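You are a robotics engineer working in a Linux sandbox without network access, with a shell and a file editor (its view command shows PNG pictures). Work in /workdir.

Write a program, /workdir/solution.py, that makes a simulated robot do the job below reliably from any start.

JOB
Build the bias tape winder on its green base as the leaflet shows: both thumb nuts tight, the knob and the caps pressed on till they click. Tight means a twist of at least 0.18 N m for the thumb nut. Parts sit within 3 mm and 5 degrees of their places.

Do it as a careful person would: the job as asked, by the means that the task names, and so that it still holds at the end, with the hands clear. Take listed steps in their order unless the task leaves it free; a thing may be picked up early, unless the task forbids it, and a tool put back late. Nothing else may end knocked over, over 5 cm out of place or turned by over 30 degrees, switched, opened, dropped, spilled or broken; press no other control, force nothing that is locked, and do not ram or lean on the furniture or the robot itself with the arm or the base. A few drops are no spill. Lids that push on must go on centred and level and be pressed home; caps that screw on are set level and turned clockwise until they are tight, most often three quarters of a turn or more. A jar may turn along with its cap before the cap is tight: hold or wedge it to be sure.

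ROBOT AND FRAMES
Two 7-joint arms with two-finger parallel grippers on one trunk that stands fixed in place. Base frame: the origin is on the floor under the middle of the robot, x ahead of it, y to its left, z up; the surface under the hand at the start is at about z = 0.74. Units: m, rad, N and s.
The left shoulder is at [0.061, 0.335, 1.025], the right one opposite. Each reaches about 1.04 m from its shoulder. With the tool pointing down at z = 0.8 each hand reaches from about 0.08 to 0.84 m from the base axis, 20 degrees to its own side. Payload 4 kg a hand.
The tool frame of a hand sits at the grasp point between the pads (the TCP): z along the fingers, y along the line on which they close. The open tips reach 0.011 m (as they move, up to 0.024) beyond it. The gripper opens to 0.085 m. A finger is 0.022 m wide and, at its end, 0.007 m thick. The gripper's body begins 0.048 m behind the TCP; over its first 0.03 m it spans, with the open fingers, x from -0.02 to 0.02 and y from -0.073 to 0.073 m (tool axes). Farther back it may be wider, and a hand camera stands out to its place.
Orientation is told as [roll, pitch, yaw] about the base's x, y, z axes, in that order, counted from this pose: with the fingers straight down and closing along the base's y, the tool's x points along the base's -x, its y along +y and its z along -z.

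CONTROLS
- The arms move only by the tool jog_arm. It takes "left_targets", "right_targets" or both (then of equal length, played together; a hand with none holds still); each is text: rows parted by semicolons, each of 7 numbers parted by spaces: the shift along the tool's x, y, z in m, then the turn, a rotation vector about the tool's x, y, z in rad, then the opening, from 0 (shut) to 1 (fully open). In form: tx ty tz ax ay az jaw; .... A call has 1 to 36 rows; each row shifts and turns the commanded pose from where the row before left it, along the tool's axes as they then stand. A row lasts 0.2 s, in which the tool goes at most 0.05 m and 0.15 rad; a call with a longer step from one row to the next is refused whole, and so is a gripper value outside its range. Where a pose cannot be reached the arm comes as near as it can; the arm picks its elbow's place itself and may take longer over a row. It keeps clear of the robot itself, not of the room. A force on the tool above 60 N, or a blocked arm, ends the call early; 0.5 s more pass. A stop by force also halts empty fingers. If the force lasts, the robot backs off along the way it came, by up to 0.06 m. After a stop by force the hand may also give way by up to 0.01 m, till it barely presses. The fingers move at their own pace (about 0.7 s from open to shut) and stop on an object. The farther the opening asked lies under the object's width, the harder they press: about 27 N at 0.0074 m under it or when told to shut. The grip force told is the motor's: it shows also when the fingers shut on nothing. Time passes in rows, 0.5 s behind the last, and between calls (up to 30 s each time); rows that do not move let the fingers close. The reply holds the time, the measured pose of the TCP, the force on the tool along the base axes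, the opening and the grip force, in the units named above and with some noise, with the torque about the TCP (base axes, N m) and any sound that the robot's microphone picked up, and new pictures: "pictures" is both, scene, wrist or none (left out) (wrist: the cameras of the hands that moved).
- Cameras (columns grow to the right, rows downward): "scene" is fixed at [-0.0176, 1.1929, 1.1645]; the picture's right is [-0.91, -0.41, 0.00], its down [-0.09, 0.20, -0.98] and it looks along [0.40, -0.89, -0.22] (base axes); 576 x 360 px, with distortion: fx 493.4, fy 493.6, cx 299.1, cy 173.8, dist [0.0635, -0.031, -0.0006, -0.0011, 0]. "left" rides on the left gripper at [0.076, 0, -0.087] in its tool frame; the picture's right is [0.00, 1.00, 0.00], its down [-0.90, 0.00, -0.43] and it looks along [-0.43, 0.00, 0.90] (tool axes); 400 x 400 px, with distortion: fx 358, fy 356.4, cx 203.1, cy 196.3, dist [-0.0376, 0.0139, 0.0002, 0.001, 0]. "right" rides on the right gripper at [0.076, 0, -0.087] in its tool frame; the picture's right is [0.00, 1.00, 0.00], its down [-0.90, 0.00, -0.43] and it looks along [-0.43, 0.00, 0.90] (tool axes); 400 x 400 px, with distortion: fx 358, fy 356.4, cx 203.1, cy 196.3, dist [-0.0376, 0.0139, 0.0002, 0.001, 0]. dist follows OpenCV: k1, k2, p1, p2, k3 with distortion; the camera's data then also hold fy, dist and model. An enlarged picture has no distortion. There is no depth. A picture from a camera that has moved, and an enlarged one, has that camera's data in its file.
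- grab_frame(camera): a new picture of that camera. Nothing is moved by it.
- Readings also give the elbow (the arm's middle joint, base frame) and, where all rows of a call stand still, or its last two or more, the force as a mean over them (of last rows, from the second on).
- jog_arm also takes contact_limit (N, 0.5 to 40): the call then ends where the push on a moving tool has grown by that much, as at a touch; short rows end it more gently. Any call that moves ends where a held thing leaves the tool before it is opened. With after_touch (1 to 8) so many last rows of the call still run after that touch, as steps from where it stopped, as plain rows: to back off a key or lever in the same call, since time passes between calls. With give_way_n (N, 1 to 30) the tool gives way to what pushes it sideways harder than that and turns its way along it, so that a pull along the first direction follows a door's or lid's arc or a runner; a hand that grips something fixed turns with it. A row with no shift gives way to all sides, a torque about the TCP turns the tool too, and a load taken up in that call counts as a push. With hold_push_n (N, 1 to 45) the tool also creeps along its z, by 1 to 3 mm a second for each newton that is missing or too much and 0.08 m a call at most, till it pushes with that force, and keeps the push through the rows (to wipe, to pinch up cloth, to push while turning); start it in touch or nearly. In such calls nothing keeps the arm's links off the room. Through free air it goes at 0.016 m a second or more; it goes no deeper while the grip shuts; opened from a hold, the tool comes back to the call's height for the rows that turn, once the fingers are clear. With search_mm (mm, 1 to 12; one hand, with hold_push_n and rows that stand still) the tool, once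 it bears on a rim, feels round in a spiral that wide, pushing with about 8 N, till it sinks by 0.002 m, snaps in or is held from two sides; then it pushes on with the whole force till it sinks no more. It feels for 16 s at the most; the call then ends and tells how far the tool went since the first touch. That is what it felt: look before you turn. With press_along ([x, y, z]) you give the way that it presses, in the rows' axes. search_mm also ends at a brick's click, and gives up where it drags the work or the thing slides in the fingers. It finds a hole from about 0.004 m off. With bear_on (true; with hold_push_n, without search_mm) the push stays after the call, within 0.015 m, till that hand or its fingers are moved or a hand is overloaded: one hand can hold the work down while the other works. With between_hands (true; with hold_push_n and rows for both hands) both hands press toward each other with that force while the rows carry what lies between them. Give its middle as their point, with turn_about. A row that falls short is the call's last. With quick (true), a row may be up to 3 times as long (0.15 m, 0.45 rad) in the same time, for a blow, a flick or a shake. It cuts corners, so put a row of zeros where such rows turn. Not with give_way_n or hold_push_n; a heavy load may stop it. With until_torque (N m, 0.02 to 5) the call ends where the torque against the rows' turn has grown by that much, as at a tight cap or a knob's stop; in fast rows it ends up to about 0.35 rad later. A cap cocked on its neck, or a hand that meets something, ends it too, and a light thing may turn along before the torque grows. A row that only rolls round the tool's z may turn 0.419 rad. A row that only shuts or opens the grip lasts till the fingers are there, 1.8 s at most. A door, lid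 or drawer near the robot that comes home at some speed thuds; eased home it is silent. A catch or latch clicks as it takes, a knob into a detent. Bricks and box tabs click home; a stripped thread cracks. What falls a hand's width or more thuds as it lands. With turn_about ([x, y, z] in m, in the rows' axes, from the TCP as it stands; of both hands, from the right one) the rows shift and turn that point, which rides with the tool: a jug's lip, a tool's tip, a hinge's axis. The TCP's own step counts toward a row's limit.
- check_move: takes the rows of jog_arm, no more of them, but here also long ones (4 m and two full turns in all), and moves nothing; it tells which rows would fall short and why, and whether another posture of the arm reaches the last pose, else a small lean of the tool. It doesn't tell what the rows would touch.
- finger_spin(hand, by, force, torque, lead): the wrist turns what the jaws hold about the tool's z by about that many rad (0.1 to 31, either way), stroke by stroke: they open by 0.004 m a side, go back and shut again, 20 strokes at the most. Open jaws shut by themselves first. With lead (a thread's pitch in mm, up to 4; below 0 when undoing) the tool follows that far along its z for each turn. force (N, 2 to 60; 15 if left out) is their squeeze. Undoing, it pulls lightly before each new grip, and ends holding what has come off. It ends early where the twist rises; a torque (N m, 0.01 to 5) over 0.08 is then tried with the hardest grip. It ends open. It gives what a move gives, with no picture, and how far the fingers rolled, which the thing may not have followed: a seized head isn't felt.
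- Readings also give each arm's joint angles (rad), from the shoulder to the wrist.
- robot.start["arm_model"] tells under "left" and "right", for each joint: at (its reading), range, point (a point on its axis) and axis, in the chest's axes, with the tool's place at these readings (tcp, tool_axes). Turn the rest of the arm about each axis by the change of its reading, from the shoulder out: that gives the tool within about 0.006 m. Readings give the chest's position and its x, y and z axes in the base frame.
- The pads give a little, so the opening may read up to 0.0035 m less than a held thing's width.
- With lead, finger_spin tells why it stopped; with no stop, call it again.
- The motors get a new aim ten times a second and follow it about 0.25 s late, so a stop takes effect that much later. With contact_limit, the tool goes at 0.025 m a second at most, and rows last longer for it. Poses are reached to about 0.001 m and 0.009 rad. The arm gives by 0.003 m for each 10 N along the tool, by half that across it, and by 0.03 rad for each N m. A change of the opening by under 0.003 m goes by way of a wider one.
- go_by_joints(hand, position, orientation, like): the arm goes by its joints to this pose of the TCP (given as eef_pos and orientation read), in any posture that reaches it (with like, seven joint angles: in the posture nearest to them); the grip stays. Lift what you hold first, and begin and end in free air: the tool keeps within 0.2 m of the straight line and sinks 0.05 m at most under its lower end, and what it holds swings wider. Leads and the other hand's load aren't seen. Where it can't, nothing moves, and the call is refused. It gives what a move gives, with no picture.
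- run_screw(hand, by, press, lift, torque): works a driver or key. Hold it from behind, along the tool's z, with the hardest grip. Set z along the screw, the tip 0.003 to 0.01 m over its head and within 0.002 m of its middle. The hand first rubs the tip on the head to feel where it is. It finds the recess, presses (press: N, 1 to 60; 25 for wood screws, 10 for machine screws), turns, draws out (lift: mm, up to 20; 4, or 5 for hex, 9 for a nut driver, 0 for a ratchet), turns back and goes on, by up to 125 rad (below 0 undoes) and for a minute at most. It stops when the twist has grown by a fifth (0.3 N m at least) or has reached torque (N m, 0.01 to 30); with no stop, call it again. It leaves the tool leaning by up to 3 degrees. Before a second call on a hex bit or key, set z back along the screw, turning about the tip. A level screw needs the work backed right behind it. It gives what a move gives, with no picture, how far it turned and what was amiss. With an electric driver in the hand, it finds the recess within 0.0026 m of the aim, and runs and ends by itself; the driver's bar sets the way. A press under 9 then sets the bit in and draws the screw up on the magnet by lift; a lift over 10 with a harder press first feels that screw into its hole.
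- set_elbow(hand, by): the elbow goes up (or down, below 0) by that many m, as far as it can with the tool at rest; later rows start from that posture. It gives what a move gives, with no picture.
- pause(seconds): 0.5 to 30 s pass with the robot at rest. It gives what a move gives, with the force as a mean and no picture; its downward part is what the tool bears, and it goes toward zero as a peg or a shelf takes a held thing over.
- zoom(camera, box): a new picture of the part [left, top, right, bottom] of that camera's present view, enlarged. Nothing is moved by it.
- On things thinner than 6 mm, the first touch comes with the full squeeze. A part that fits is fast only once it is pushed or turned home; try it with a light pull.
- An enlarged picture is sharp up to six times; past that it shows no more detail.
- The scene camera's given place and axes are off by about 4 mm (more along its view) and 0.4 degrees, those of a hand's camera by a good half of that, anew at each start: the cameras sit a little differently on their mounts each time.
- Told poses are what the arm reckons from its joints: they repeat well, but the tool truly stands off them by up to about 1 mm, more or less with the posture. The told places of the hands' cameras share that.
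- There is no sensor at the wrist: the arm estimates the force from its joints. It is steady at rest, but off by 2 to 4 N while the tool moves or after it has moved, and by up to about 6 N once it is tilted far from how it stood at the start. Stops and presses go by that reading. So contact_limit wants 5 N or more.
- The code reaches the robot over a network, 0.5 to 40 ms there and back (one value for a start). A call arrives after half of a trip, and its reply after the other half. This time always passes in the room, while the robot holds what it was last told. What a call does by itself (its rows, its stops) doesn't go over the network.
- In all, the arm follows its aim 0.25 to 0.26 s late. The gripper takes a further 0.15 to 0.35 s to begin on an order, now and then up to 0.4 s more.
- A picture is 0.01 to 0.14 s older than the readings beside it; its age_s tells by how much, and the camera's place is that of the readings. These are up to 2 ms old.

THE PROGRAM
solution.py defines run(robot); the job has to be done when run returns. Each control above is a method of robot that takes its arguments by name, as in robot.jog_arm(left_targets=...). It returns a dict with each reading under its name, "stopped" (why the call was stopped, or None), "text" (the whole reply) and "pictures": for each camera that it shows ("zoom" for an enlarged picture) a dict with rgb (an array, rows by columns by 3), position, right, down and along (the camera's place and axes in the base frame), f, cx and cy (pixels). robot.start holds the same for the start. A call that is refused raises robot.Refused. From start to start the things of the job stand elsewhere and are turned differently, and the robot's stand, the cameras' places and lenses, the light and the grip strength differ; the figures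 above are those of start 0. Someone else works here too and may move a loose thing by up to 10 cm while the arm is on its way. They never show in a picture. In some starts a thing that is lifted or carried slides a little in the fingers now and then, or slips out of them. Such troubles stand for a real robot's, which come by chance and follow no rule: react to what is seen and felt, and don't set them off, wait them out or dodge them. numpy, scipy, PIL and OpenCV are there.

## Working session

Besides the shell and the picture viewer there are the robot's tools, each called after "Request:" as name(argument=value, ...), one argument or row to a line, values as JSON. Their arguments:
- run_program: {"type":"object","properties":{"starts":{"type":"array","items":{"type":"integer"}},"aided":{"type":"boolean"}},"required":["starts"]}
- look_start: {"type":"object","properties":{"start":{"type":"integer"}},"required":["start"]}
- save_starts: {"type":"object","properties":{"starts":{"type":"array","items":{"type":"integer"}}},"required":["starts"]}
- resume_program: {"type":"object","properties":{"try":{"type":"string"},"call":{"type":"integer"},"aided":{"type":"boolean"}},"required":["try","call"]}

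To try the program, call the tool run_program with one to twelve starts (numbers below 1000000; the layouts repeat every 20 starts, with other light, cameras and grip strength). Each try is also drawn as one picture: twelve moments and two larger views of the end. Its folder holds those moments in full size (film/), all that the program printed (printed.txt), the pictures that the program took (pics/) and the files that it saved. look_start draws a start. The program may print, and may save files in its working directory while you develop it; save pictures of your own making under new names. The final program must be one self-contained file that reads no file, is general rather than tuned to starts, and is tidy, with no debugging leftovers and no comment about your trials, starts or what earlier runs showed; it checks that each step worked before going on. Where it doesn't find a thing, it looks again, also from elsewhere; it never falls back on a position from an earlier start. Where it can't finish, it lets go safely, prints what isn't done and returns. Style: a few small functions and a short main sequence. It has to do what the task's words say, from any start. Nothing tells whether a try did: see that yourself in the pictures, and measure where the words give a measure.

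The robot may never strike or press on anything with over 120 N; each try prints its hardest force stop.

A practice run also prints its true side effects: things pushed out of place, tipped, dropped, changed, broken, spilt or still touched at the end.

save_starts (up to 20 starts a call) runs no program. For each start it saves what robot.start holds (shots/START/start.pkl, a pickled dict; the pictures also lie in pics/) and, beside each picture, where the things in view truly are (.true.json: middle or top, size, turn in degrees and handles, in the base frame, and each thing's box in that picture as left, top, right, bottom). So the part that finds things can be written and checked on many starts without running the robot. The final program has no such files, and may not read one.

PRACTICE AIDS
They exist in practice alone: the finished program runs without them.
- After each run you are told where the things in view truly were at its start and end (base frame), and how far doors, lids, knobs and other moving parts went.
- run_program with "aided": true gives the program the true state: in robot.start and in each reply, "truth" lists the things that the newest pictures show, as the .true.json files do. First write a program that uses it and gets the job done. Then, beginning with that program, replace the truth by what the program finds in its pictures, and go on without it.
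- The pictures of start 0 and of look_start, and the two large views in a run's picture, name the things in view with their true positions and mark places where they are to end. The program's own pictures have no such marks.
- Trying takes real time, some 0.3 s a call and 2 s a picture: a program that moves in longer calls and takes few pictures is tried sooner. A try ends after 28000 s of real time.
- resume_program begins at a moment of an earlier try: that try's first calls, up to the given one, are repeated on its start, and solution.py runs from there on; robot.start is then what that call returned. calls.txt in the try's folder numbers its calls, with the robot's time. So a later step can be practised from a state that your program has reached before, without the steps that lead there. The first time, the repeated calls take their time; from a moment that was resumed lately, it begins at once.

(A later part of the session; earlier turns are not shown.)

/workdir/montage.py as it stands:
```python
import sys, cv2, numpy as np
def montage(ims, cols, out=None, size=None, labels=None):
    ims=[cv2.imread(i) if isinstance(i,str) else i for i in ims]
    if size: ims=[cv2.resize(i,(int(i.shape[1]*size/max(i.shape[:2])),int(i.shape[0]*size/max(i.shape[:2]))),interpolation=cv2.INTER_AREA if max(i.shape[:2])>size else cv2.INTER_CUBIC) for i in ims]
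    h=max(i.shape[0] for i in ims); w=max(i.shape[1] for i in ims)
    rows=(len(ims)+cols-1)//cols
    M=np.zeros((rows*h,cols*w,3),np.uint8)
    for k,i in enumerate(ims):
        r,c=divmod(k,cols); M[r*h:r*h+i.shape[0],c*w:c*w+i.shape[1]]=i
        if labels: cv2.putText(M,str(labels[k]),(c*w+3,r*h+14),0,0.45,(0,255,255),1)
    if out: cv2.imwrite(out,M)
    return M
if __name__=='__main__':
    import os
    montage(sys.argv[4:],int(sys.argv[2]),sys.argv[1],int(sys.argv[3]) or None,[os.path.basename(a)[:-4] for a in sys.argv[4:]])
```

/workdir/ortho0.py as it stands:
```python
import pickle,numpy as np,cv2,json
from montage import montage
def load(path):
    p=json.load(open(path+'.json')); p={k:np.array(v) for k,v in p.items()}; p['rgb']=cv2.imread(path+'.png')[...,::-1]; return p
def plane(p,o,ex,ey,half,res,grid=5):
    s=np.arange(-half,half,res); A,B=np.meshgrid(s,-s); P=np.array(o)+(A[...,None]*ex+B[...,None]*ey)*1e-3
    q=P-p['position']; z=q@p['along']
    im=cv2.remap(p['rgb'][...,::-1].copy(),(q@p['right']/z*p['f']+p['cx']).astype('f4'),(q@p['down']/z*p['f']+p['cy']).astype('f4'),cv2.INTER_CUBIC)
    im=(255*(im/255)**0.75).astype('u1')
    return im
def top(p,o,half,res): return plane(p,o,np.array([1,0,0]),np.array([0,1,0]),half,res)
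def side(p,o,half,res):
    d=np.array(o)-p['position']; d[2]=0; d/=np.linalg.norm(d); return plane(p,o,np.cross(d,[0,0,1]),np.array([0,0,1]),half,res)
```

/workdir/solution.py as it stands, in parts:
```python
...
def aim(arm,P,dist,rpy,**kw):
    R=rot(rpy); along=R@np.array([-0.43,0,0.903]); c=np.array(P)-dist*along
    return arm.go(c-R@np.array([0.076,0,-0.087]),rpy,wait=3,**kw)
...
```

View /workdir/v/a.png

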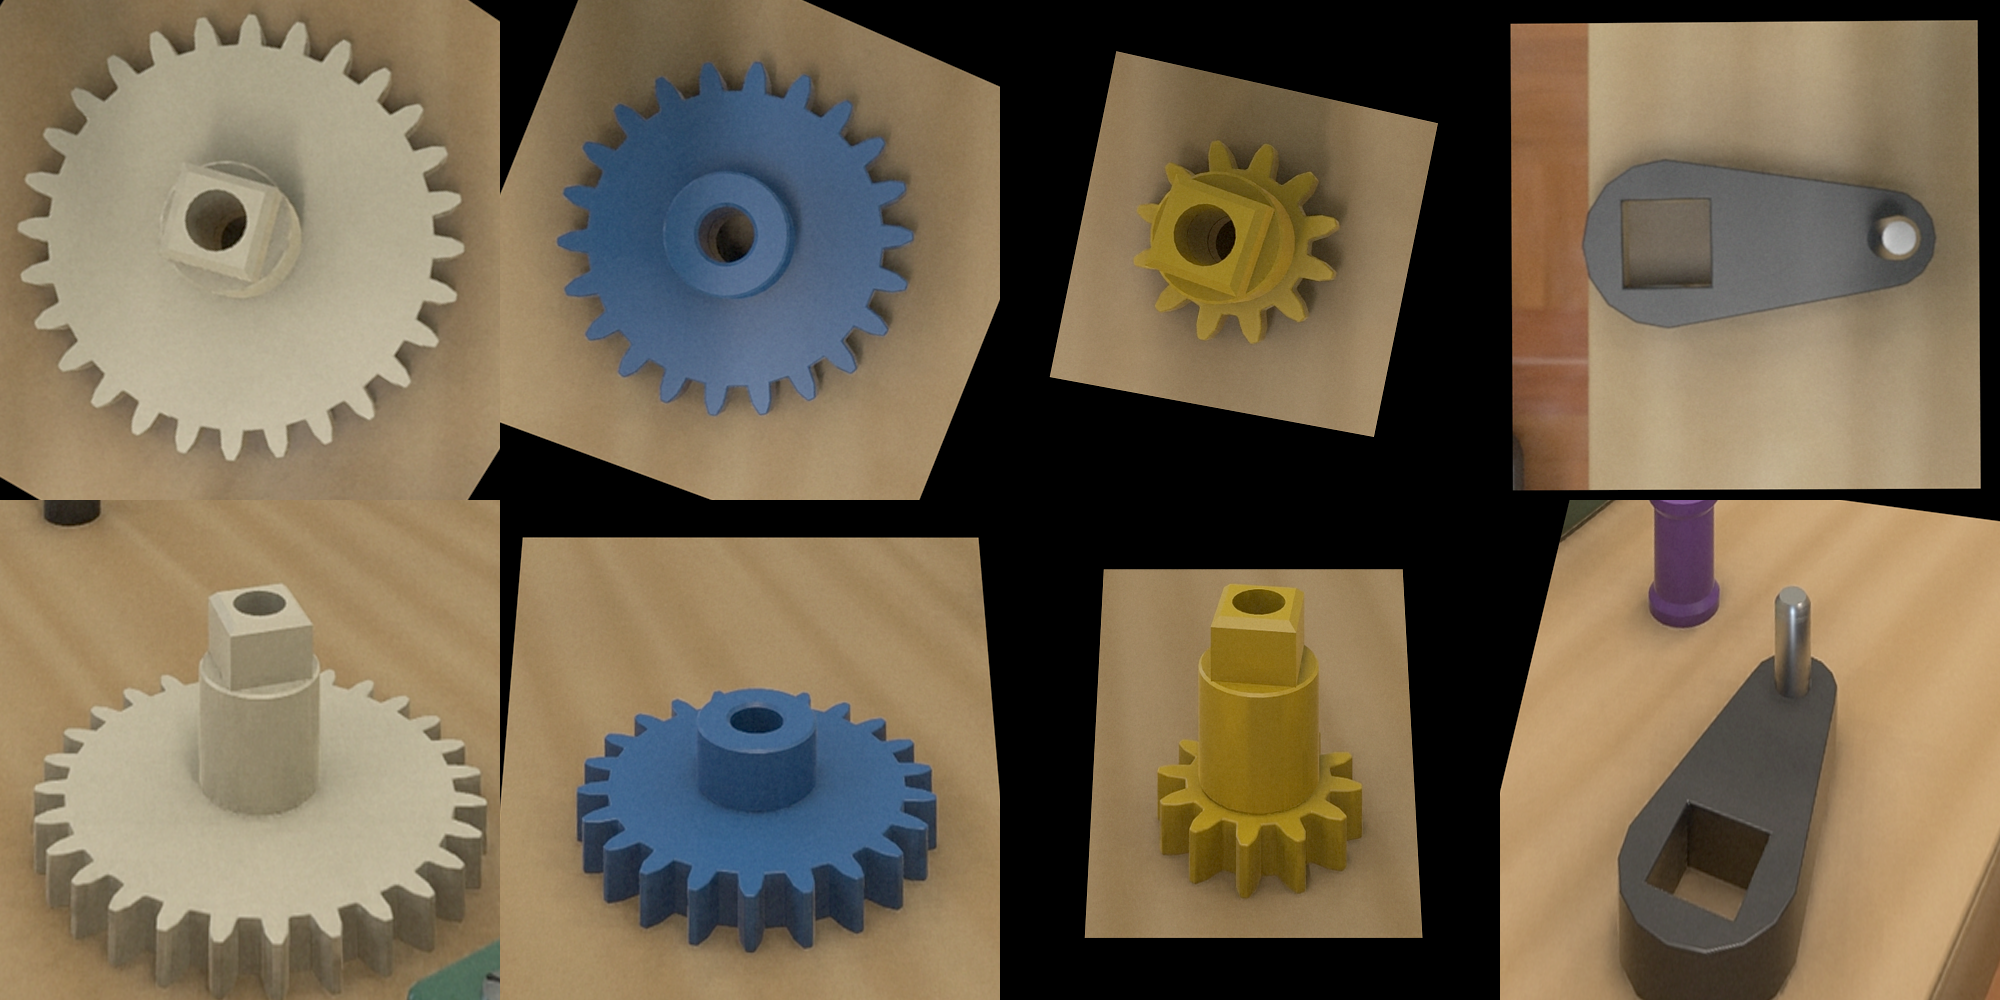

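```bash
mkdir -p /workdir/src; cd /workdir; cat > src/p0_head.py <<'E'
"""Builds the bias tape winder on its green base, in the order of the leaflet.

Every part has a small shape model. Fitting its edges to the hand cameras' pictures tells
where it lies, how it sits in the fingers and whether it has gone to its place.
Poses are 4 x 4 matrices. Lengths are in m, except in the shape tables, which are in mm.
"""
from dataclasses import dataclass
from itertools import product

import cv2
import numpy as np
from numpy.linalg import inv, norm
from scipy.spatial.transform import Rotation

MM = 0.001
TURN = 2 * np.pi
TABLE_Z = 0.74


class Trouble(Exception):
    """A step did not work out."""


# ---------------------------------------------------------------- poses

def pose(x=0.0, y=0.0, z=0.0, roll=0.0, pitch=0.0, yaw=0.0):
    matrix = np.eye(4)
    matrix[:3, :3] = Rotation.from_euler("xyz", [roll, pitch, yaw]).as_matrix()
    matrix[:3, 3] = x, y, z
    return matrix


def apply(matrix, points):
    return np.asarray(points, float) @ matrix[:3, :3].T + matrix[:3, 3]


def nudged(matrix, shift=(0, 0, 0), turn=(0, 0, 0)):
    """The pose shifted, and turned about its own origin, both along the outer axes."""
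    result = matrix.copy()
    result[:3, :3] = Rotation.from_rotvec(turn).as_matrix() @ matrix[:3, :3]
    result[:3, 3] += shift
    return result


def raised(matrix, by):
    return nudged(matrix, (0, 0, by))


def yaw_of(matrix):
    return np.arctan2(matrix[1, 0], matrix[0, 0])


def tilt_of(matrix):
    return np.arccos(np.clip(matrix[2, 2], -1, 1))


def turn_of(matrix):
    return Rotation.from_matrix(matrix[:3, :3]).as_rotvec()


def apart(a, b):
    return norm(a[:3, 3] - b[:3, 3])


def wrapped(angle, period=TURN):
    return (angle + period / 2) % period - period / 2


def unit(vectors):
    return vectors / (norm(vectors, axis=-1, keepdims=True) + 1e-12)


E
cat > src/p1_shapes.py <<'E'
# ---------------------------------------------------------------- shapes

def polygon(corners):
    angles = np.arange(corners) * TURN / corners
    return np.c_[np.cos(angles), np.sin(angles)]


def toothed(teeth):
    """The outline of a module 3 gear with a tooth on its x axis."""
    flank = np.array([-3.8 - 2.0j, -1.6 - 1.95j, 0 - 1.65j, 2.4 - 0.65j]) + 1.5 * teeth
    rim = np.outer(np.exp(1j * TURN * np.arange(teeth) / teeth), np.r_[flank, flank[::-1].conj()]).ravel()
    return np.c_[rim.real, rim.imag]


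def link(x0, radius0, x1, radius1):
    """The outline round two discs on the x axis."""
    ends = np.r_[polygon(16) * radius0 + (x0, 0), polygon(16) * radius1 + (x1, 0)]
    return cv2.convexHull(ends.astype(np.float32))[:, 0].astype(float)


def spread(loop, count):
    """Evenly spaced points on a closed line, and the line's direction at each."""
    sides = np.roll(loop, -1, axis=0) - loop
    starts = np.r_[0, np.cumsum(norm(sides, axis=1))]
    way = (np.arange(count) + 0.5) * starts[-1] / count
    side = np.searchsorted(starts, way) - 1
    along = unit(sides[side])
    return loop[side] + along * (way - starts[side])[:, None], along


class Loft:
    """A solid or a hole: an outline that is scaled by a profile of (scale, z), from the foot up."""

    def __init__(self, outline, profile, at=(0, 0), hole=False):
        self.scales, self.heights = np.array(profile, float).T * MM
        self.at, self.hole = np.array(at) * MM, hole
        self.rings = np.array([np.c_[outline * scale + self.at, np.full(len(outline), z)]
                               for scale, z in zip(self.scales, self.heights)])
        self.low, self.high = self.rings.min((0, 1)) - MM, self.rings.max((0, 1)) + MM
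        rim = spread(outline, 2000)[0]
        self.radii = np.interp(np.linspace(-np.pi, np.pi, 1441), np.arctan2(rim[:, 1], rim[:, 0]),
                               norm(rim, axis=1), period=TURN)

    def holds(self, points, margin):
        """Which points lie more than margin inside."""
        result = np.all((points > self.low) & (points < self.high), axis=-1)
        flat, z = points[result][:, :2] - self.at, points[result][:, 2]
        scales = [np.interp(z + side * margin, self.heights, self.scales, -1, -1) for side in (-1, 1)]
        scale = np.minimum(*scales) if margin > 0 else np.maximum(*scales)
        radius = self.radii[np.rint(np.arctan2(flat[:, 1], flat[:, 0]) * 1440 / TURN).astype(int) + 720]
        result[result] = norm(flat, axis=1) < radius * scale - margin
        return result

    def rims(self):
        for ring in self.rings:
            length = norm(np.roll(ring, 1, axis=0) - ring, axis=1).sum()
            yield spread(ring, int(np.clip(length / (1.5 * MM), 20, 201)))

    def flanks(self, eye):
        """Points and directions on the lines where the side turns away from the eye."""
        for foot, top in zip(self.rings, self.rings[1:]):
            count = int((top[0, 2] - foot[0, 2]) / (1.5 * MM))
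            facing = (np.cross(np.roll(foot, -1, axis=0) - foot, top - foot) * (eye - foot)).sum(1) > 0
            for i in np.flatnonzero(facing != np.roll(facing, 1)) if count else ():
                steps = (np.arange(count)[:, None] + 0.5) / count
                yield foot[i] + steps * (top[i] - foot[i]), np.tile(unit(top[i] - foot[i]), (count, 1))


class Shape:
    """Solids less holes. A part's origin is in the middle of its foot."""

    RAY = np.r_[np.geomspace(0.6, 30, 30), np.arange(34, 130, 4)] * MM

    def __init__(self, *lofts):
        self.lofts = sorted(lofts, key=lambda loft: loft.hole)
        self.rims = [rim for loft in lofts for rim in loft.rims()]
        self.corners = np.concatenate([points for points, _ in self.rims])
        self.low, self.high = self.corners.min(0), self.corners.max(0)
        self.middle, self.size = (self.low + self.high) / 2, self.high - self.low
        self.radius = norm(self.corners - self.middle, axis=1).max()
        grid = np.random.default_rng(0).uniform(self.low, self.high, (3000, 3))
        self.body = grid[self.holds(grid, 0.5 * MM)][:300]

    def holds(self, points, margin=0.2 * MM):
        inside = np.zeros(points.shape[:-1], bool)
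        for loft in self.lofts:
            inside = inside & ~loft.holds(points, -margin) if loft.hole else inside | loft.holds(points, margin)
        return inside

    def hides(self, points, eye):
        rays = points[:, None] + unit(eye - points)[:, None] * self.RAY[:, None]
        return self.holds(rays).any(1)

    def edges(self, eye):
        """Points and directions on the edges that the eye sees."""
        lines = self.rims + [line for loft in self.lofts for line in loft.flanks(eye)]
        points, along = map(np.concatenate, zip(*lines))
        seen = ~self.hides(points, eye) & ~self.holds(points)
        return points[seen], along[seen]


ROUND = polygon(48)
SQUARE = np.array([(1, 1), (-1, 1), (-1, -1), (1, -1)], float)


def turned(*profile, at=(0, 0)):
    return Loft(ROUND, profile, at)


def bore(radius, top, chamfer=0.0, at=(0, 0), outline=ROUND):
    mouth = [(radius, top - chamfer)] if chamfer else []
    return Loft(outline, [(radius, 0), *mouth, (radius + chamfer, top)], at, hole=True)


def gear(teeth, *hub):
    return Shape(Loft(toothed(teeth), [(1, 0), (1, 12)]), *hub)


E
cat > src/p2_vision.py <<'E'
# ---------------------------------------------------------------- pictures

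class View:
    """An enlarged picture, the pose of its camera, and the (shape, pose) of what may block it."""

    def __init__(self, picture, mount=np.eye(4), screens=()):
        self.told = np.eye(4)
        axes = np.c_[picture["right"], picture["down"], picture["along"]]
        self.told[:3] = np.c_[Rotation.from_matrix(axes).as_matrix(), picture["position"]]
        self.camera, self.screens = self.told @ mount, list(screens)
        self.f, self.centre = picture["f"], np.array([picture["cx"], picture["cy"]])
        self.rgb = picture["rgb"]
        self.tones = np.log(cv2.GaussianBlur(self.rgb.astype(np.float32), (0, 0), 0.8) + 20)

    def pixels(self, points):
        local = apply(inv(self.camera), points)
        return local[..., :2] / np.maximum(local[..., 2:], 0.01) * self.f + self.centre

    def pixel_size(self, point):
        return apply(inv(self.camera), point)[2] / self.f

    def sample(self, image, points):
        return cv2.remap(image, self.pixels(points).astype(np.float32), None, cv2.INTER_LINEAR,
                         borderMode=cv2.BORDER_REPLICATE)

    def sees(self, points):
        pixels = self.pixels(points)
        seen = np.all((pixels > 2) & (pixels < np.array(self.rgb.shape[1::-1]) - 3), axis=1)
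        for shape, place in self.screens:
            back = inv(place)
            seen[seen] = ~shape.hides(apply(back, points[seen]), apply(back, self.camera[:3, 3]))
        return seen

    def edges(self, shape, place):
        """The shape's edge points in view, with the directions along and across each edge."""
        eye = self.camera[:3, 3]
        points, along = shape.edges(apply(inv(place), eye))
        points, along = apply(place, points), along @ place[:3, :3].T
        seen = self.sees(points)
        return points[seen], along[seen], unit(np.cross(along, points - eye))[seen]

    def edge_offsets(self, points, along, across, span):
        """How far across from each point the picture has an edge, and how clear it is (0 to 1)."""
        step = self.pixel_size(points.mean(0))
        span = max(span, 1.2 * step)
        offsets = np.arange(-np.ceil(4 * span / step), np.ceil(4 * span / step) + 1) * step / 2
        lines = points[:, None] + across[:, None] * offsets[:, None]
        tones = np.mean([self.sample(self.tones, lines + along[:, None] * step * side) for side in (-1.5, 0, 1.5)], 0)
        slope = norm(np.gradient(tones, 0.5, axis=1), axis=2)
        left, mid, right = slope[:, :-2], slope[:, 1:-1], slope[:, 2:]
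        clear = mid ** 2 / (mid ** 2 + 0.05 ** 2) * ((mid >= left) & (mid > right))
        best = np.arange(len(points)), np.argmax(clear * np.exp(-0.5 * (offsets[1:-1] / span) ** 2), axis=1)
        peak = np.clip((right - left)[best] / (2 * (2 * mid - left - right)[best] + 1e-9), -1, 1)
        return offsets[1:-1][best[1]] + peak * step / 2, clear[best]


def robust_step(rows, offsets, weights, span, drift, leeway):
    """The least-squares step that meets the offsets, ignoring outliers and staying within leeway."""
    step = np.zeros(len(leeway))
    for scale in (1.0, 0.6, 0.4, 0.4):
        trust = weights / (1 + ((offsets - rows @ step) / (span * scale)) ** 2) ** 2 / span ** 2
        step = np.linalg.solve((rows.T * trust) @ rows + np.diag(leeway ** -2.0),
                               (rows.T * trust) @ offsets - drift / leeway ** 2)
    return step


ON_LEVEL = np.array([0.01, 0.01, 1e-5, 1e-5, 1e-5, 0.2])


def fit(views, shape, guess, leeway=ON_LEVEL, spans=(1.5, 0.8, 0.4, 0.25)):
    """The pose near guess at which the shape's edges lie on those of the views."""
    place = guess
    for span in np.array(spans) * MM:
        found = []
        for view in views:
            points, along, across = view.edges(shape, place)
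            if len(points):
                rows = np.c_[across, np.cross(points - place[:3, 3], across)]
                found.append((rows, *view.edge_offsets(points, along, across, span)))
        if found:
            drift = np.r_[place[:3, 3] - guess[:3, 3], turn_of(place @ inv(guess))]
            step = robust_step(*map(np.concatenate, zip(*found)), span, drift, leeway)
            place = nudged(place, step[:3], step[3:])
    return place


def fit_mount(views, shape, place, spans=(2.5, 2, 1.5, 1, 0.7, 0.5, 0.4, 0.3)):
    """How the camera truly sits on its mount, and the pose of a shape seen from several sides."""
    mount = np.eye(4)
    leeway = np.r_[ON_LEVEL, [0.002] * 3, [0.004] * 3]
    for span in np.array(spans) * MM:
        found = []
        for view in views:
            view.camera = view.told @ mount
            points, along, across = view.edges(shape, place)
            axes, eye = view.told[:3, :3], view.camera[:3, 3]
            rows = np.c_[across, np.cross(points - place[:3, 3], across),
                         -across @ axes, -np.cross(points - eye, across) @ axes]
            found.append((rows, *view.edge_offsets(points, along, across, span)))
        drift = np.r_[np.zeros(6), mount[:3, 3], turn_of(mount)]
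        step = robust_step(*map(np.concatenate, zip(*found)), span, drift, leeway)
        place, mount = nudged(place, step[:3], step[3:6]), nudged(mount, step[6:9], step[9:])
    return mount, place


E
cat > dev.py <<'E'
import glob,pickle,json,time,sys
for _f in sorted(glob.glob('/workdir/src/p*.py')): exec(compile(open(_f).read(),_f,'exec'))
from montage import montage
from ortho0 import load
np.set_printoptions(precision=2,suppress=True,linewidth=170)
def overlay(v,items,k=2,col=(0,255,0),gamma=0.8,flip=True):
    im=cv2.resize((255*(v.rgb[...,::-1]/255)**gamma).astype('u1'),None,fx=k,fy=k,interpolation=cv2.INTER_CUBIC)
    for sh,T in items:
        for u in (v.pixels(v.edges(sh,T)[0])+0.5)*k-0.5:
            if k>=2: cv2.circle(im,tuple(int(round(a*8)) for a in u),7,col,-1,cv2.LINE_AA,3)
            else: im[int(round(u[1])),int(round(u[0]))]=col
    return im[::-1,::-1].copy() if flip else im
def six(T): return np.r_[T[:3,3]*1e3,Rotation.from_matrix(T[:3,:3]).as_euler('xyz',degrees=True)]
E
cat > t1.py <<'E'
from dev import *
L=pickle.load(open('runs/007_start5/log.pkl','rb'))
def pin(r,top,at,foot=0,c=1.2): return turned((r,foot),(r,top-c),(r-c,top),at=at)
BASE=Shape(Loft(SQUARE*(167,56),[(1,-14),(1,-0.5)],at=(0,-6)),pin(4,55,(-142,0)),pin(4,55,(142,0)),pin(5,67,(-68,0)),pin(5,45,(8,0)),pin(5,99,(60,0)),pin(3,76,(107,-44),41,0.8),turned((7,0),(7,41),at=(107,-44)),
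 *[turned((4,0),(4,0.6),at=(x,y)) for x in(-155,155) for y in (38,-50)])
V=[View(l['pic']) for l in L if l['tag']=='base']
t=time.time()
m,B=fit_mount(V,BASE,pose(.4175,-.0843,.754,yaw=np.radians(-89.6)))
print(six(m),six(B),time.time()-t)
montage([overlay(V[i],[(BASE,B)],1.6) for i in (0,4,5,10,13,14)],3,'v/a.png')
E
python3 t1.py
```

```text
[-1.21 -1.11  0.08 -0.15  0.22 -0.04] [417.47 -84.92 754.     0.     0.   -89.89] 8.777986526489258
```

View /workdir/v/a.png

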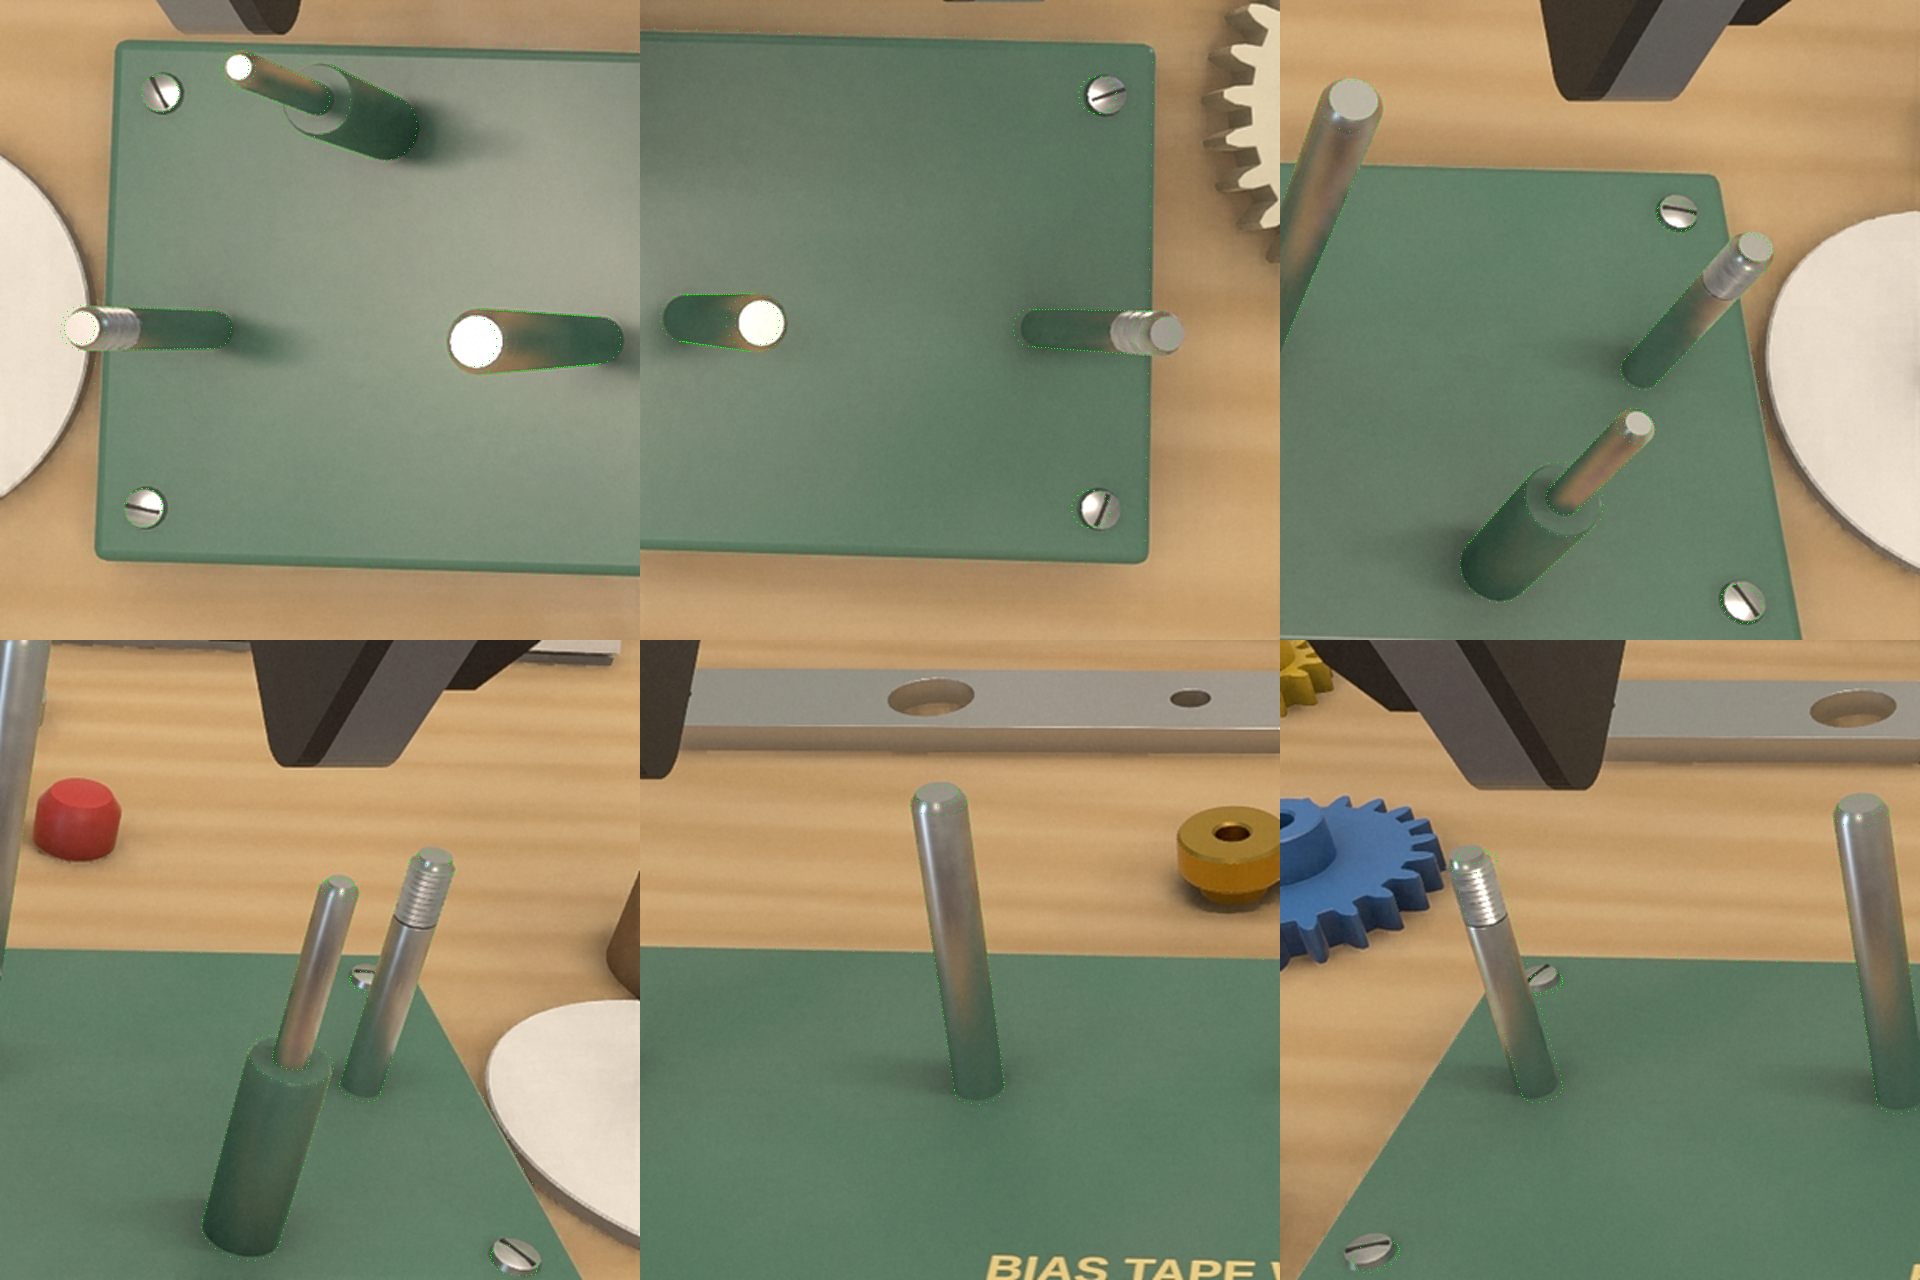

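```bash
cd /workdir; cat >> src/p1_shapes.py <<'E'
def pin(radius, top, at, foot=0):
    return turned((radius, foot), (radius, top - 1.5), (radius - 0.9, top), at=at)


SQUARE_HUB = turned((12, 12), (12, 32.5)), Loft(SQUARE, [(8.5, 33), (8.5, 43.5), (7, 45)]), bore(5.3, 45)
STUDS, SHAFTS, POST = [(-142, 0), (142, 0)], [(-68, 0), (8, 0), (60, 0)], (107, -44)

BASE = Shape(Loft(SQUARE * (167, 56), [(1, -14), (1, -0.5)], at=(0, -6)),
             *[pin(4, 55, at) for at in STUDS], *map(pin, (5, 5, 5), (67, 45, 99), SHAFTS),
             turned((7, 0), (7, 41), at=POST), pin(3, 76, POST, foot=41),
             *[turned((4, 0), (4, 0.6), at=at) for at in product((-155, 155), (-50, 38))])
SHAPES = {
    "thrust collar": Shape(turned((10, 0), (10, 9.6), (9.6, 10)), bore(5.5, 10, 0.5)),
    "large gear": gear(28, *SQUARE_HUB),
    "idler gear": gear(22, turned((12, 12), (12, 21.5), (11.5, 22)), bore(5.3, 22, 0.5)),
    "small gear": gear(12, *SQUARE_HUB),
    "bridge pillar": Shape(turned((9, 0), (9, 32.6), (8.6, 33)), bore(4.5, 33, 0.5)),
    "bridge plate": Shape(Loft(link(-138.5, 19, 138.5, 19), [(1, 0), (1, 8)]),
                          *[bore(radius, 8, at=at) for radius, at in zip((4.5, 4.5, 12.5, 6, 12.5), STUDS + SHAFTS)]),
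    "thumb nut": Shape(turned((8, 0), (8, 6), (13.8, 6), (13.8, 15.2), (13, 16)), bore(4.1, 16, 0.8)),
    "guide roller": Shape(turned((9, 0), (9, 3), (7.5, 4.5), (7.5, 27.5), (9, 29), (9, 32)), bore(3.3, 32, 0.5)),
    "crank arm": Shape(Loft(link(0, 17, 45, 9), [(1, 0), (1, 14)]), bore(9, 14, outline=SQUARE), pin(3.5, 33, (45, 0), 14)),
    "lower reel flange": Shape(turned((45, 0), (45, 3), (16.5, 3), (16.5, 15), (15.5, 16)), bore(9, 16, outline=SQUARE)),
    "reel core": Shape(turned((20.5, 0), (20.5, 24.6), (20.1, 25)), bore(17.5, 25, 0.6)),
    "upper reel flange": Shape(turned((45, 0), (45, 3), (11, 3), (11, 16)), bore(5.5, 16, 0.5)),
    "knob": Shape(turned((8, 0), (10, 4), (10, 28), (7, 32))),
    "cap": Shape(turned((10, 0), (10, 12), (7, 16))),
}


E
cat > src/p3_arm.py <<'E'
# ---------------------------------------------------------------- arms
# A hand's pose has its z up along the fingers and its x away from the camera.

FULL_GAP = 0.085
TO_TOOL = np.array([-1, 1, -1, -1, 1, -1])


def tip_depth(gap):
    """How far the fingertips reach beyond the TCP."""
    return 0.024 - 0.013 * (gap / FULL_GAP) ** 2.2


def block(x, y, z):
    """A box between the given limits (mm)."""
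    return Loft(SQUARE * (np.ptp(x) / 2, np.ptp(y) / 2), [(1, z[0]), (1, z[1])], (np.mean(x), np.mean(y)))


def fingers(gap):
    inner, tip = gap / 2 / MM, -tip_depth(gap) / MM
    return [block((-width, width), side * (inner + np.array(across)), tip + np.array(up)) for side in (-1, 1)
            for width, across, up in ((11.5, (0, 8), (-0.5, 38)), (12, (3, 16), (14, 40)), (19, (5, 32), (34, 75)))]


class Arm:
    """One arm, with the pose that it was last told to take (aim) and its last readings."""

    def __init__(self, robot, name):
        self.robot, self.name, self.side = robot, name, 1 if name == "left" else -1
        self.shoulder = np.array([0.061, 0.335 * self.side, 1.025])
        self.note(robot.start)
        self.lose_aim()
        self.opening = min(self.gap, FULL_GAP)
        self.camera = inv(self.pose) @ View(robot.grab_frame(camera=name)["pictures"][name]).told
        self.mount = np.eye(4)

    def note(self, reply):
        self.reply = reply
        self.pose = pose(*reply[f"{self.name}_eef_pos"], *reply[f"{self.name}_orientation"])
        self.gap = reply[f"{self.name}_finger_gap"]
        self.force = np.array(reply[f"{self.name}_force"])
        return reply

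    def lose_aim(self):
        self.aim, self.rests = self.pose, 0

    def track_aim(self):
        """At rest in free air the pose scatters round the aim, so its running mean tells the aim."""
        self.rests = min(self.rests + 1, 5)
        self.aim = nudged(self.aim, (self.pose - self.aim)[:3, 3] / self.rests,
                          turn_of(self.pose @ inv(self.aim)) / self.rests)

    def polar(self, hand):
        """Radius, bearing and height from the shoulder; roll, pitch and the wrist's turn from mid-range."""
        x, y, z = hand[:3, 3] - self.shoulder
        roll, pitch, yaw = Rotation.from_matrix(hand[:3, :3]).as_euler("xyz")
        return np.array([np.hypot(x, y), np.arctan2(y, x), z, roll, pitch,
                         wrapped(yaw - np.arctan2(y, x) - np.pi + 0.4 * self.side) - 0.4 * self.side])

    def from_polar(self, radius, bearing, z, roll, pitch, twist):
        return pose(*self.shoulder + (radius * np.cos(bearing), radius * np.sin(bearing), z),
                    roll, pitch, twist + bearing + np.pi)

    def rows(self, targets, step, turn=0.14):
        """Rows from the aim through the targets, on arcs round the shoulder."""
        way = [self.aim]
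        for target in targets:
            start, end = self.polar(way[-1]), self.polar(target)
            change = end - start
            length = norm([change[0], change[1] * max(start[0], end[0]), change[2]])
            angle = norm(change[3:5]) + abs(change[1] + change[5])
            way += [self.from_polar(*p) for p in np.linspace(start, end, int(max(length / step, angle / turn)) + 2)[1:]]
        moves = [inv(a) @ b for a, b in zip(way, way[1:])]
        return [np.r_[move[:3, 3], turn_of(move)] * TO_TOOL for move in moves]

    def targets(self, rows):
        text = "; ".join(" ".join(f"{value:.6f}" for value in (*row, self.opening / FULL_GAP)) for row in rows)
        return {f"{self.name}_targets": text}

    def jog(self, rows, **options):
        """Plays rows; tells whether they ran to their end."""
        for first in range(0, len(rows), 36):
            if self.note(self.robot.jog_arm(**self.targets(rows[first:first + 36]), **options))["stopped"]:
                self.lose_aim()
                return False
        return True

    def move(self, *targets, step=0.04, rest=0, **options):
        done = self.jog(self.rows(targets, step) + [np.zeros(6)] * rest, **options)
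        if done:
            self.aim = targets[-1]
            if apart(self.pose, self.aim) > 0.006 or norm(turn_of(self.pose @ inv(self.aim))) > 0.04:
                self.lose_aim()
                return False
            if rest and norm(self.force) < 6:
                self.track_aim()
        return done

    def set_opening(self, gap):
        self.opening = np.clip(gap, 0, FULL_GAP)
        self.jog([np.zeros(6)] * 2)

    def look(self, point=None, radius=1.0, screens=()):
        """An enlarged picture of the ball round point, or the whole picture."""
        lens, corner, half = self.robot.start["pictures"][self.name], (0, 0), 200
        if point is not None:
            x, y, z = apply(inv(self.pose @ self.camera @ self.mount), point)
            half = int(np.clip(radius * lens["f"] / z, 34, 200))
            corner = np.clip(np.array([x, y]) / z * lens["f"] + (lens["cx"], lens["cy"]) - half, 0, 400 - 2 * half)
        left, top = map(int, corner)
        reply = self.robot.zoom(camera=self.name, box=[left, top, left + 2 * half, top + 2 * half])
        return View(reply["pictures"]["zoom"], self.mount, [(Shape(*fingers(self.gap)), self.pose), *screens])


E
cat > hooks.py <<'E'

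# ---- development hooks
import pickle, time
np.set_printoptions(precision=2,suppress=True,linewidth=170)
LOG=[]; TAG=['']
def six(T): return np.r_[T[:3,3]*1e3,Rotation.from_matrix(T[:3,:3]).as_euler('xyz',degrees=True)]
_look=Arm.look
def look_(self,*a,**k):
    v=_look(self,*a,**k)
    LOG.append(dict(tag=TAG[0],arm=self.name,pose=self.pose,gap=self.gap,mount=self.mount,told=v.told,f=v.f,c=v.centre,rgb=v.rgb,clock=self.reply['clock']))
    v.index=len(LOG)-1
    return v
Arm.look=look_
def pr(a,tag=''):
    o=a.reply; extra=[l for l in o['text'].split('\n') if not l.startswith(('left_','right_','clock','chest','left joints','right joints','stops so'))]
    print(tag,o['clock'],'err',six(a.pose)[:3]-six(a.aim)[:3],'z %.1f'%(a.pose[2,3]*1e3),'F',a.force,'gap',a.gap,o[a.name+'_finger_force'],extra or '')
def dump(): pickle.dump(LOG,open('log.pkl','wb'))
E
cat src/p*.py hooks.py > solution.py; cat >> solution.py <<'E'
def run(robot):
  try:
    L=Arm(robot,'left'); R=Arm(robot,'right')
    T=list(robot.start['truth'])+[dict(name='knob',centre=[0.497,-0.39,0.755],size=[0.04],yaw=0),dict(name='cap',centre=[0.535,-0.19,0.748],size=[0.03],yaw=0)]
    B=pose(.4175,-.0846,.754,yaw=np.radians(-89.9))
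    def park(a): a.move(raised(a.aim,max(0,0.98-a.aim[2,3])),a.from_polar(0.33,0.6*a.side,0.03,0,0,-a.side*1.5))
    park(R); done=set()
    for a,b in ((L,R),(R,L)):
        TAG[0]='calib'
        for yaw in (0.1,np.pi/2,np.pi):
            a.move(pose(.4175,-.0846-0.03,0.93,yaw=yaw*a.side),rest=3); pr(a,'cal'); a.look()
        for dy in(-0.1,0.1):
            a.move(pose(.4175,-.0846+dy,0.90,yaw=np.pi),rest=3); pr(a,'cal'); a.look()
        if a is L:
            print(robot.check_move(**a.targets(a.rows([pose(0.9,0,0.9,yaw=3)],0.04))))
            print(robot.check_move(**a.targets(a.rows([pose(0.5,0,0.9,yaw=3)],0.04)))['text'])
            for g in (0,0.02,0.04,0.06,0.085):
                a.opening=g; a.move(pose(.48,.26,0.9,yaw=np.pi) if g==0 else a.aim,pose(.48,.26,0.745+tip_depth(g),yaw=np.pi),rest=3); pr(a,'above'); TAG[0]='fingers'; a.look()
                a.move(raised(a.aim,-0.012),step=0.001,contact_limit=5); pr(a,'touch'); a.move(raised(a.aim,0.02))
        for t in T:
            n=t['name']
            if n in done or (t['centre'][1]>-0.05)!=(a is L): continue
            done.add(n); sh=SHAPES[n]; P=pose(*t['centre'][:2],0.74,yaw=np.radians(t['yaw']))@pose(-sh.middle[0])
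            yaw=np.pi
            if n in('bridge plate','crank arm'): yaw=min((yaw_of(P),yaw_of(P)+np.pi),key=lambda y:abs(a.polar(pose(*P[:3,3],yaw=y))[5]))
            tipz={'large gear':22,'small gear':22,'idler gear':13.5,'bridge pillar':15,'lower reel flange':5,'upper reel flange':5,'knob':12,'reel core':8,'thumb nut':6,'cap':4}.get(n,1.5)*MM
            G=pose(*P[:2,3],0.74+tipz+0.0235,yaw=yaw); a.opening=0.06
            TAG[0]=n
            a.move(raised(a.aim,0.92-a.aim[2,3]),raised(G,0.92-G[2,3]),raised(G,0.07),rest=3); v=a.look(apply(P,sh.middle),sh.radius+0.005)
            P=fit([v],sh,P,spans=(3,2,1.5,1,0.5,0.3)); LOG[-1]['P']=P; G[:2,3]=P[:2,3]
            a.move(G,step=0.015,rest=2); pr(a,n); a.look(apply(P,sh.middle),sh.radius+0.002); LOG[-1]['P']=P
            a.set_opening(0); H=inv(a.pose)@P
            S=pose(0.45,-0.08,1.0,yaw=a.side*np.pi/2)
            a.move(raised(G,0.95-G[2,3]),S,rest=3); pr(a,'held'); a.look(apply(a.pose@H,sh.middle),sh.radius+0.002); LOG[-1]['P']=a.pose@H
            if n!='bridge plate':
                W=pose(0.45,-0.08-a.side*0.13,0.94,pitch=-1.35,yaw=a.side*np.pi/2)
                print(a.note(robot.go_by_joints(hand=b.name,position=list(W[:3,3]),orientation=[0,-1.35,a.side*np.pi/2]))['stopped']) if abs(b.polar(b.pose)[4])<0.5 else 0
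                b.note(a.reply); b.lose_aim(); b.look(apply(a.pose@H,sh.middle),sh.radius+0.008); LOG[-1]['P']=a.pose@H
            a.move(raised(G,0.95-G[2,3]),raised(G,0.02)); a.move(G,step=0.008); a.set_opening(0.06)
        park(a)
        W=b.from_polar(0.33,0.6*b.side,0.03,0,0,-b.side*1.5)
        b.note(robot.go_by_joints(hand=b.name,position=list(W[:3,3]),orientation=[0,0,yaw_of(W)],like=robot.start[b.name+'_joint angles'][:6]+[1.5])); b.aim=W; pr(b,'gbj'); print(b.reply[b.name+'_joint angles'])
  finally: dump()
E
```

```text
(no output)
```

Request:
run_program(
  starts=[5],
  aided=true,
)

```text
start 5: the program ran to its end; ended at 356 s after 204 calls; force stops 0; side effects: tw core broken; picture: runs/008_start5/film.png
truly, at the start (base frame, m): thrust collar middle [0.26, 0.012, 0.745], turned 104.0 degrees; thrust collar middle [0.231, 0.128, 0.745], turned 88.0 degrees; thrust collar middle [0.276, -0.064, 0.745], turned 85.0 degrees; large gear middle [0.367, 0.143, 0.762], turned -105.0 degrees; idler gear middle [0.51, 0.155, 0.751], turned -138.0 degrees; small gear middle [0.626, 0.22, 0.762], turned 161.0 degrees; bridge pillar middle [0.286, 0.104, 0.756], turned 86.0 degrees; bridge pillar middle [0.398, 0.303, 0.756], turned -156.0 degrees; bridge plate middle [0.608, -0.035, 0.744], turned -89.0 degrees; crank arm middle [0.259, -0.144, 0.756], turned -80.0 degrees; lower reel flange middle [0.476, -0.493, 0.748], turned 150.0 degrees; reel core middle [0.465, -0.327, 0.752], turned 162.0 degrees; upper reel flange middle [0.338, -0.336, 0.748], turned 180.0 degrees; guide roller middle [0.31, -0.192, 0.756], turned 25.0 degrees; thumb nut middle [0.332, -0.054, 0.748], turned -98.0 degrees; thumb nut middle [0.518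, -0.062, 0.748], turned 151.0 degrees
truly, at the end (base frame, m): thrust collar middle [0.259, 0.013, 0.745], turned 105.0 degrees; thrust collar middle [0.231, 0.128, 0.745], turned 88.0 degrees; thrust collar middle [0.276, -0.064, 0.745], turned 85.0 degrees; large gear middle [0.367, 0.145, 0.762], turned -105.0 degrees; idler gear middle [0.51, 0.156, 0.751], turned -138.0 degrees; small gear middle [0.626, 0.221, 0.762], turned 161.0 degrees; bridge pillar middle [0.285, 0.106, 0.756], turned 75.0 degrees; bridge pillar middle [0.398, 0.303, 0.756], turned -156.0 degrees; bridge plate middle [0.61, -0.035, 0.744], turned -89.0 degrees; crank arm middle [0.259, -0.145, 0.756], turned -81.0 degrees; lower reel flange middle [0.477, -0.498, 0.748], turned 148.0 degrees; reel core middle [0.465, -0.326, 0.752], turned 163.0 degrees; upper reel flange middle [0.33, -0.332, 0.748], turned 173.0 degrees; guide roller middle [0.309, -0.192, 0.756], turned 20.0 degrees; thumb nut middle [0.332, -0.054, 0.748], turned -98.0 degrees; thumb nut middle [0.518, -0.062, 0.748], turned 151.0 degrees
 
bridge pillar 131.6 err [ 0.22 -0.15  0.  ] z 778.5 F [ 0.5  0.1 -1.8] gap 0.0604 0.0 
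held 137.9 err [ 0.56 -0.32  0.24] z 1000.3 F [ 0.3  0.2 -2.6] gap 0.018 42.9 
bridge plate 151.8 err [0.1  0.12 0.4 ] z 765.5 F [-0.9  0.  -1.8] gap 0.0608 0.0 
held 156.5 err [ 0.24 -0.24  0.4 ] z 1000.5 F [ 1.1  1.8 -4.1] gap 0.038 42.5 
gbj 173.2 err [ 0.04 -0.27 -0.5 ] z 1054.5 F [-1.   0.5 -0.3] gap 0.0853 0.0 
[1.302, -0.447, 1.463, 1.784, 0.45, 1.429, 0.976]
cal 177.6 err [0. 0. 0.] z 930.0 F [-0.3 -0.3 -0.9] gap 0.0853 0.2 
cal 180.9 err [ 0.05  0.1  -0.05] z 929.9 F [-0.2  0.4 -1.2] gap 0.0853 0.2 
cal 184.5 err [0.   0.2  0.07] z 930.1 F [-0.6 -0.1  0.2] gap 0.0853 0.1 
cal 186.1 err [0.08 0.15 0.23] z 900.3 F [-2.3  1.4 -0.9] gap 0.0853 0.1 
cal 188.0 err [0. 0. 0.] z 900.1 F [-0.3 -0.5 -0.9] gap 0.0853 0.1 ['right hand out of reach, approached as far as the arm can: row 5 (row 5: joint 1 at its end (1 is at the shoulder); short by 0.015 m and 0.0 rad)']
crank arm 194.6 err [0.11 0.12 0.05] z 765.1 F [-0.9  1.4  1.1] gap 0.0604 0.0 
held 200.0 err [ 0.4 -0.8 -0.2] z 999.7 F [-1.   0.  -1.5] gap 0.034 42.5 
None
lower reel flange 220.6 err [-0.03 -0.33 -0.56] z 767.8 F [-0.5  0.1  0.9] gap 0.0604 0.0 
held 227.2 err [ 0.48 -0.96  0.24] z 1000.3 F [-1.2  2.1  0.9] gap 0.0324 42.0 
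reel core 240.4 err [0. 0. 0.] z 771.4 F [ 0.1  0.4 -0.2] gap 0.06 0.0 
held 247.0 err [ 0.2  -0.15  0.65] z 1001.3 F [-0.4  0.  -1.6] gap 0.0344 35.3 
upper reel flange 258.9 err [0.64 0.05 0.  ] z 768.5 F [-1.7  0.4  1.2] gap 0.06 0.0 
held 265.2 err [-0.08 -0.16  0.32] z 1000.4 F [-0.8 -0.4  0.2] gap 0.022 42.3 
guide roller 278.8 err [0. 0. 0.] z 765.4 F [-0.4  2.3 -1.1] gap 0.06 0.1 
held 285.1 err [ 0.1   0.55 -0.2 ] z 999.6 F [-0.3 -0.5 -0.3] gap 0.0176 43.0 
thumb nut 295.3 err [0. 0. 0.] z 849.0 F [-1.3  0.8  1.4] gap 0.0604 0.0 ['right hand out of reach, approached as far as the arm can: row 1 (row 1: joint 1 at its end (1 is at the shoulder); short by 0.006 m and 0.0 rad)']
held 301.2 err [0. 0. 0.] z 999.8 F [-0.6 -0.1  0.7] gap 0.0 33.1 
knob 314.3 err [ 0.02  0.09 -0.25] z 775.0 F [-0.5  2.  -0.1] gap 0.0604 0.0 
held 320.6 err [0.6  0.   0.33] z 1000.5 F [-0.2  1.4  0.4] gap 0.0228 42.4 
cap 332.9 err [ 0.11 -0.39 -0.08] z 767.4 F [-0.3 -0.4 -0.1] gap 0.0604 0.0 
held 339.2 err [ 0.96 -0.24  0.32] z 1000.4 F [-0.1  1.   0.5] gap 0.022 43.1 
gbj 356.5 err [-0.16  0.67  0.5 ] z 1055.5 F [-1.3  0.5 -2.3] gap 0.0608 0.0 
[-0.147, 0.066, 0.511, 1.768, -0.037, 1.319, 1.56]
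```

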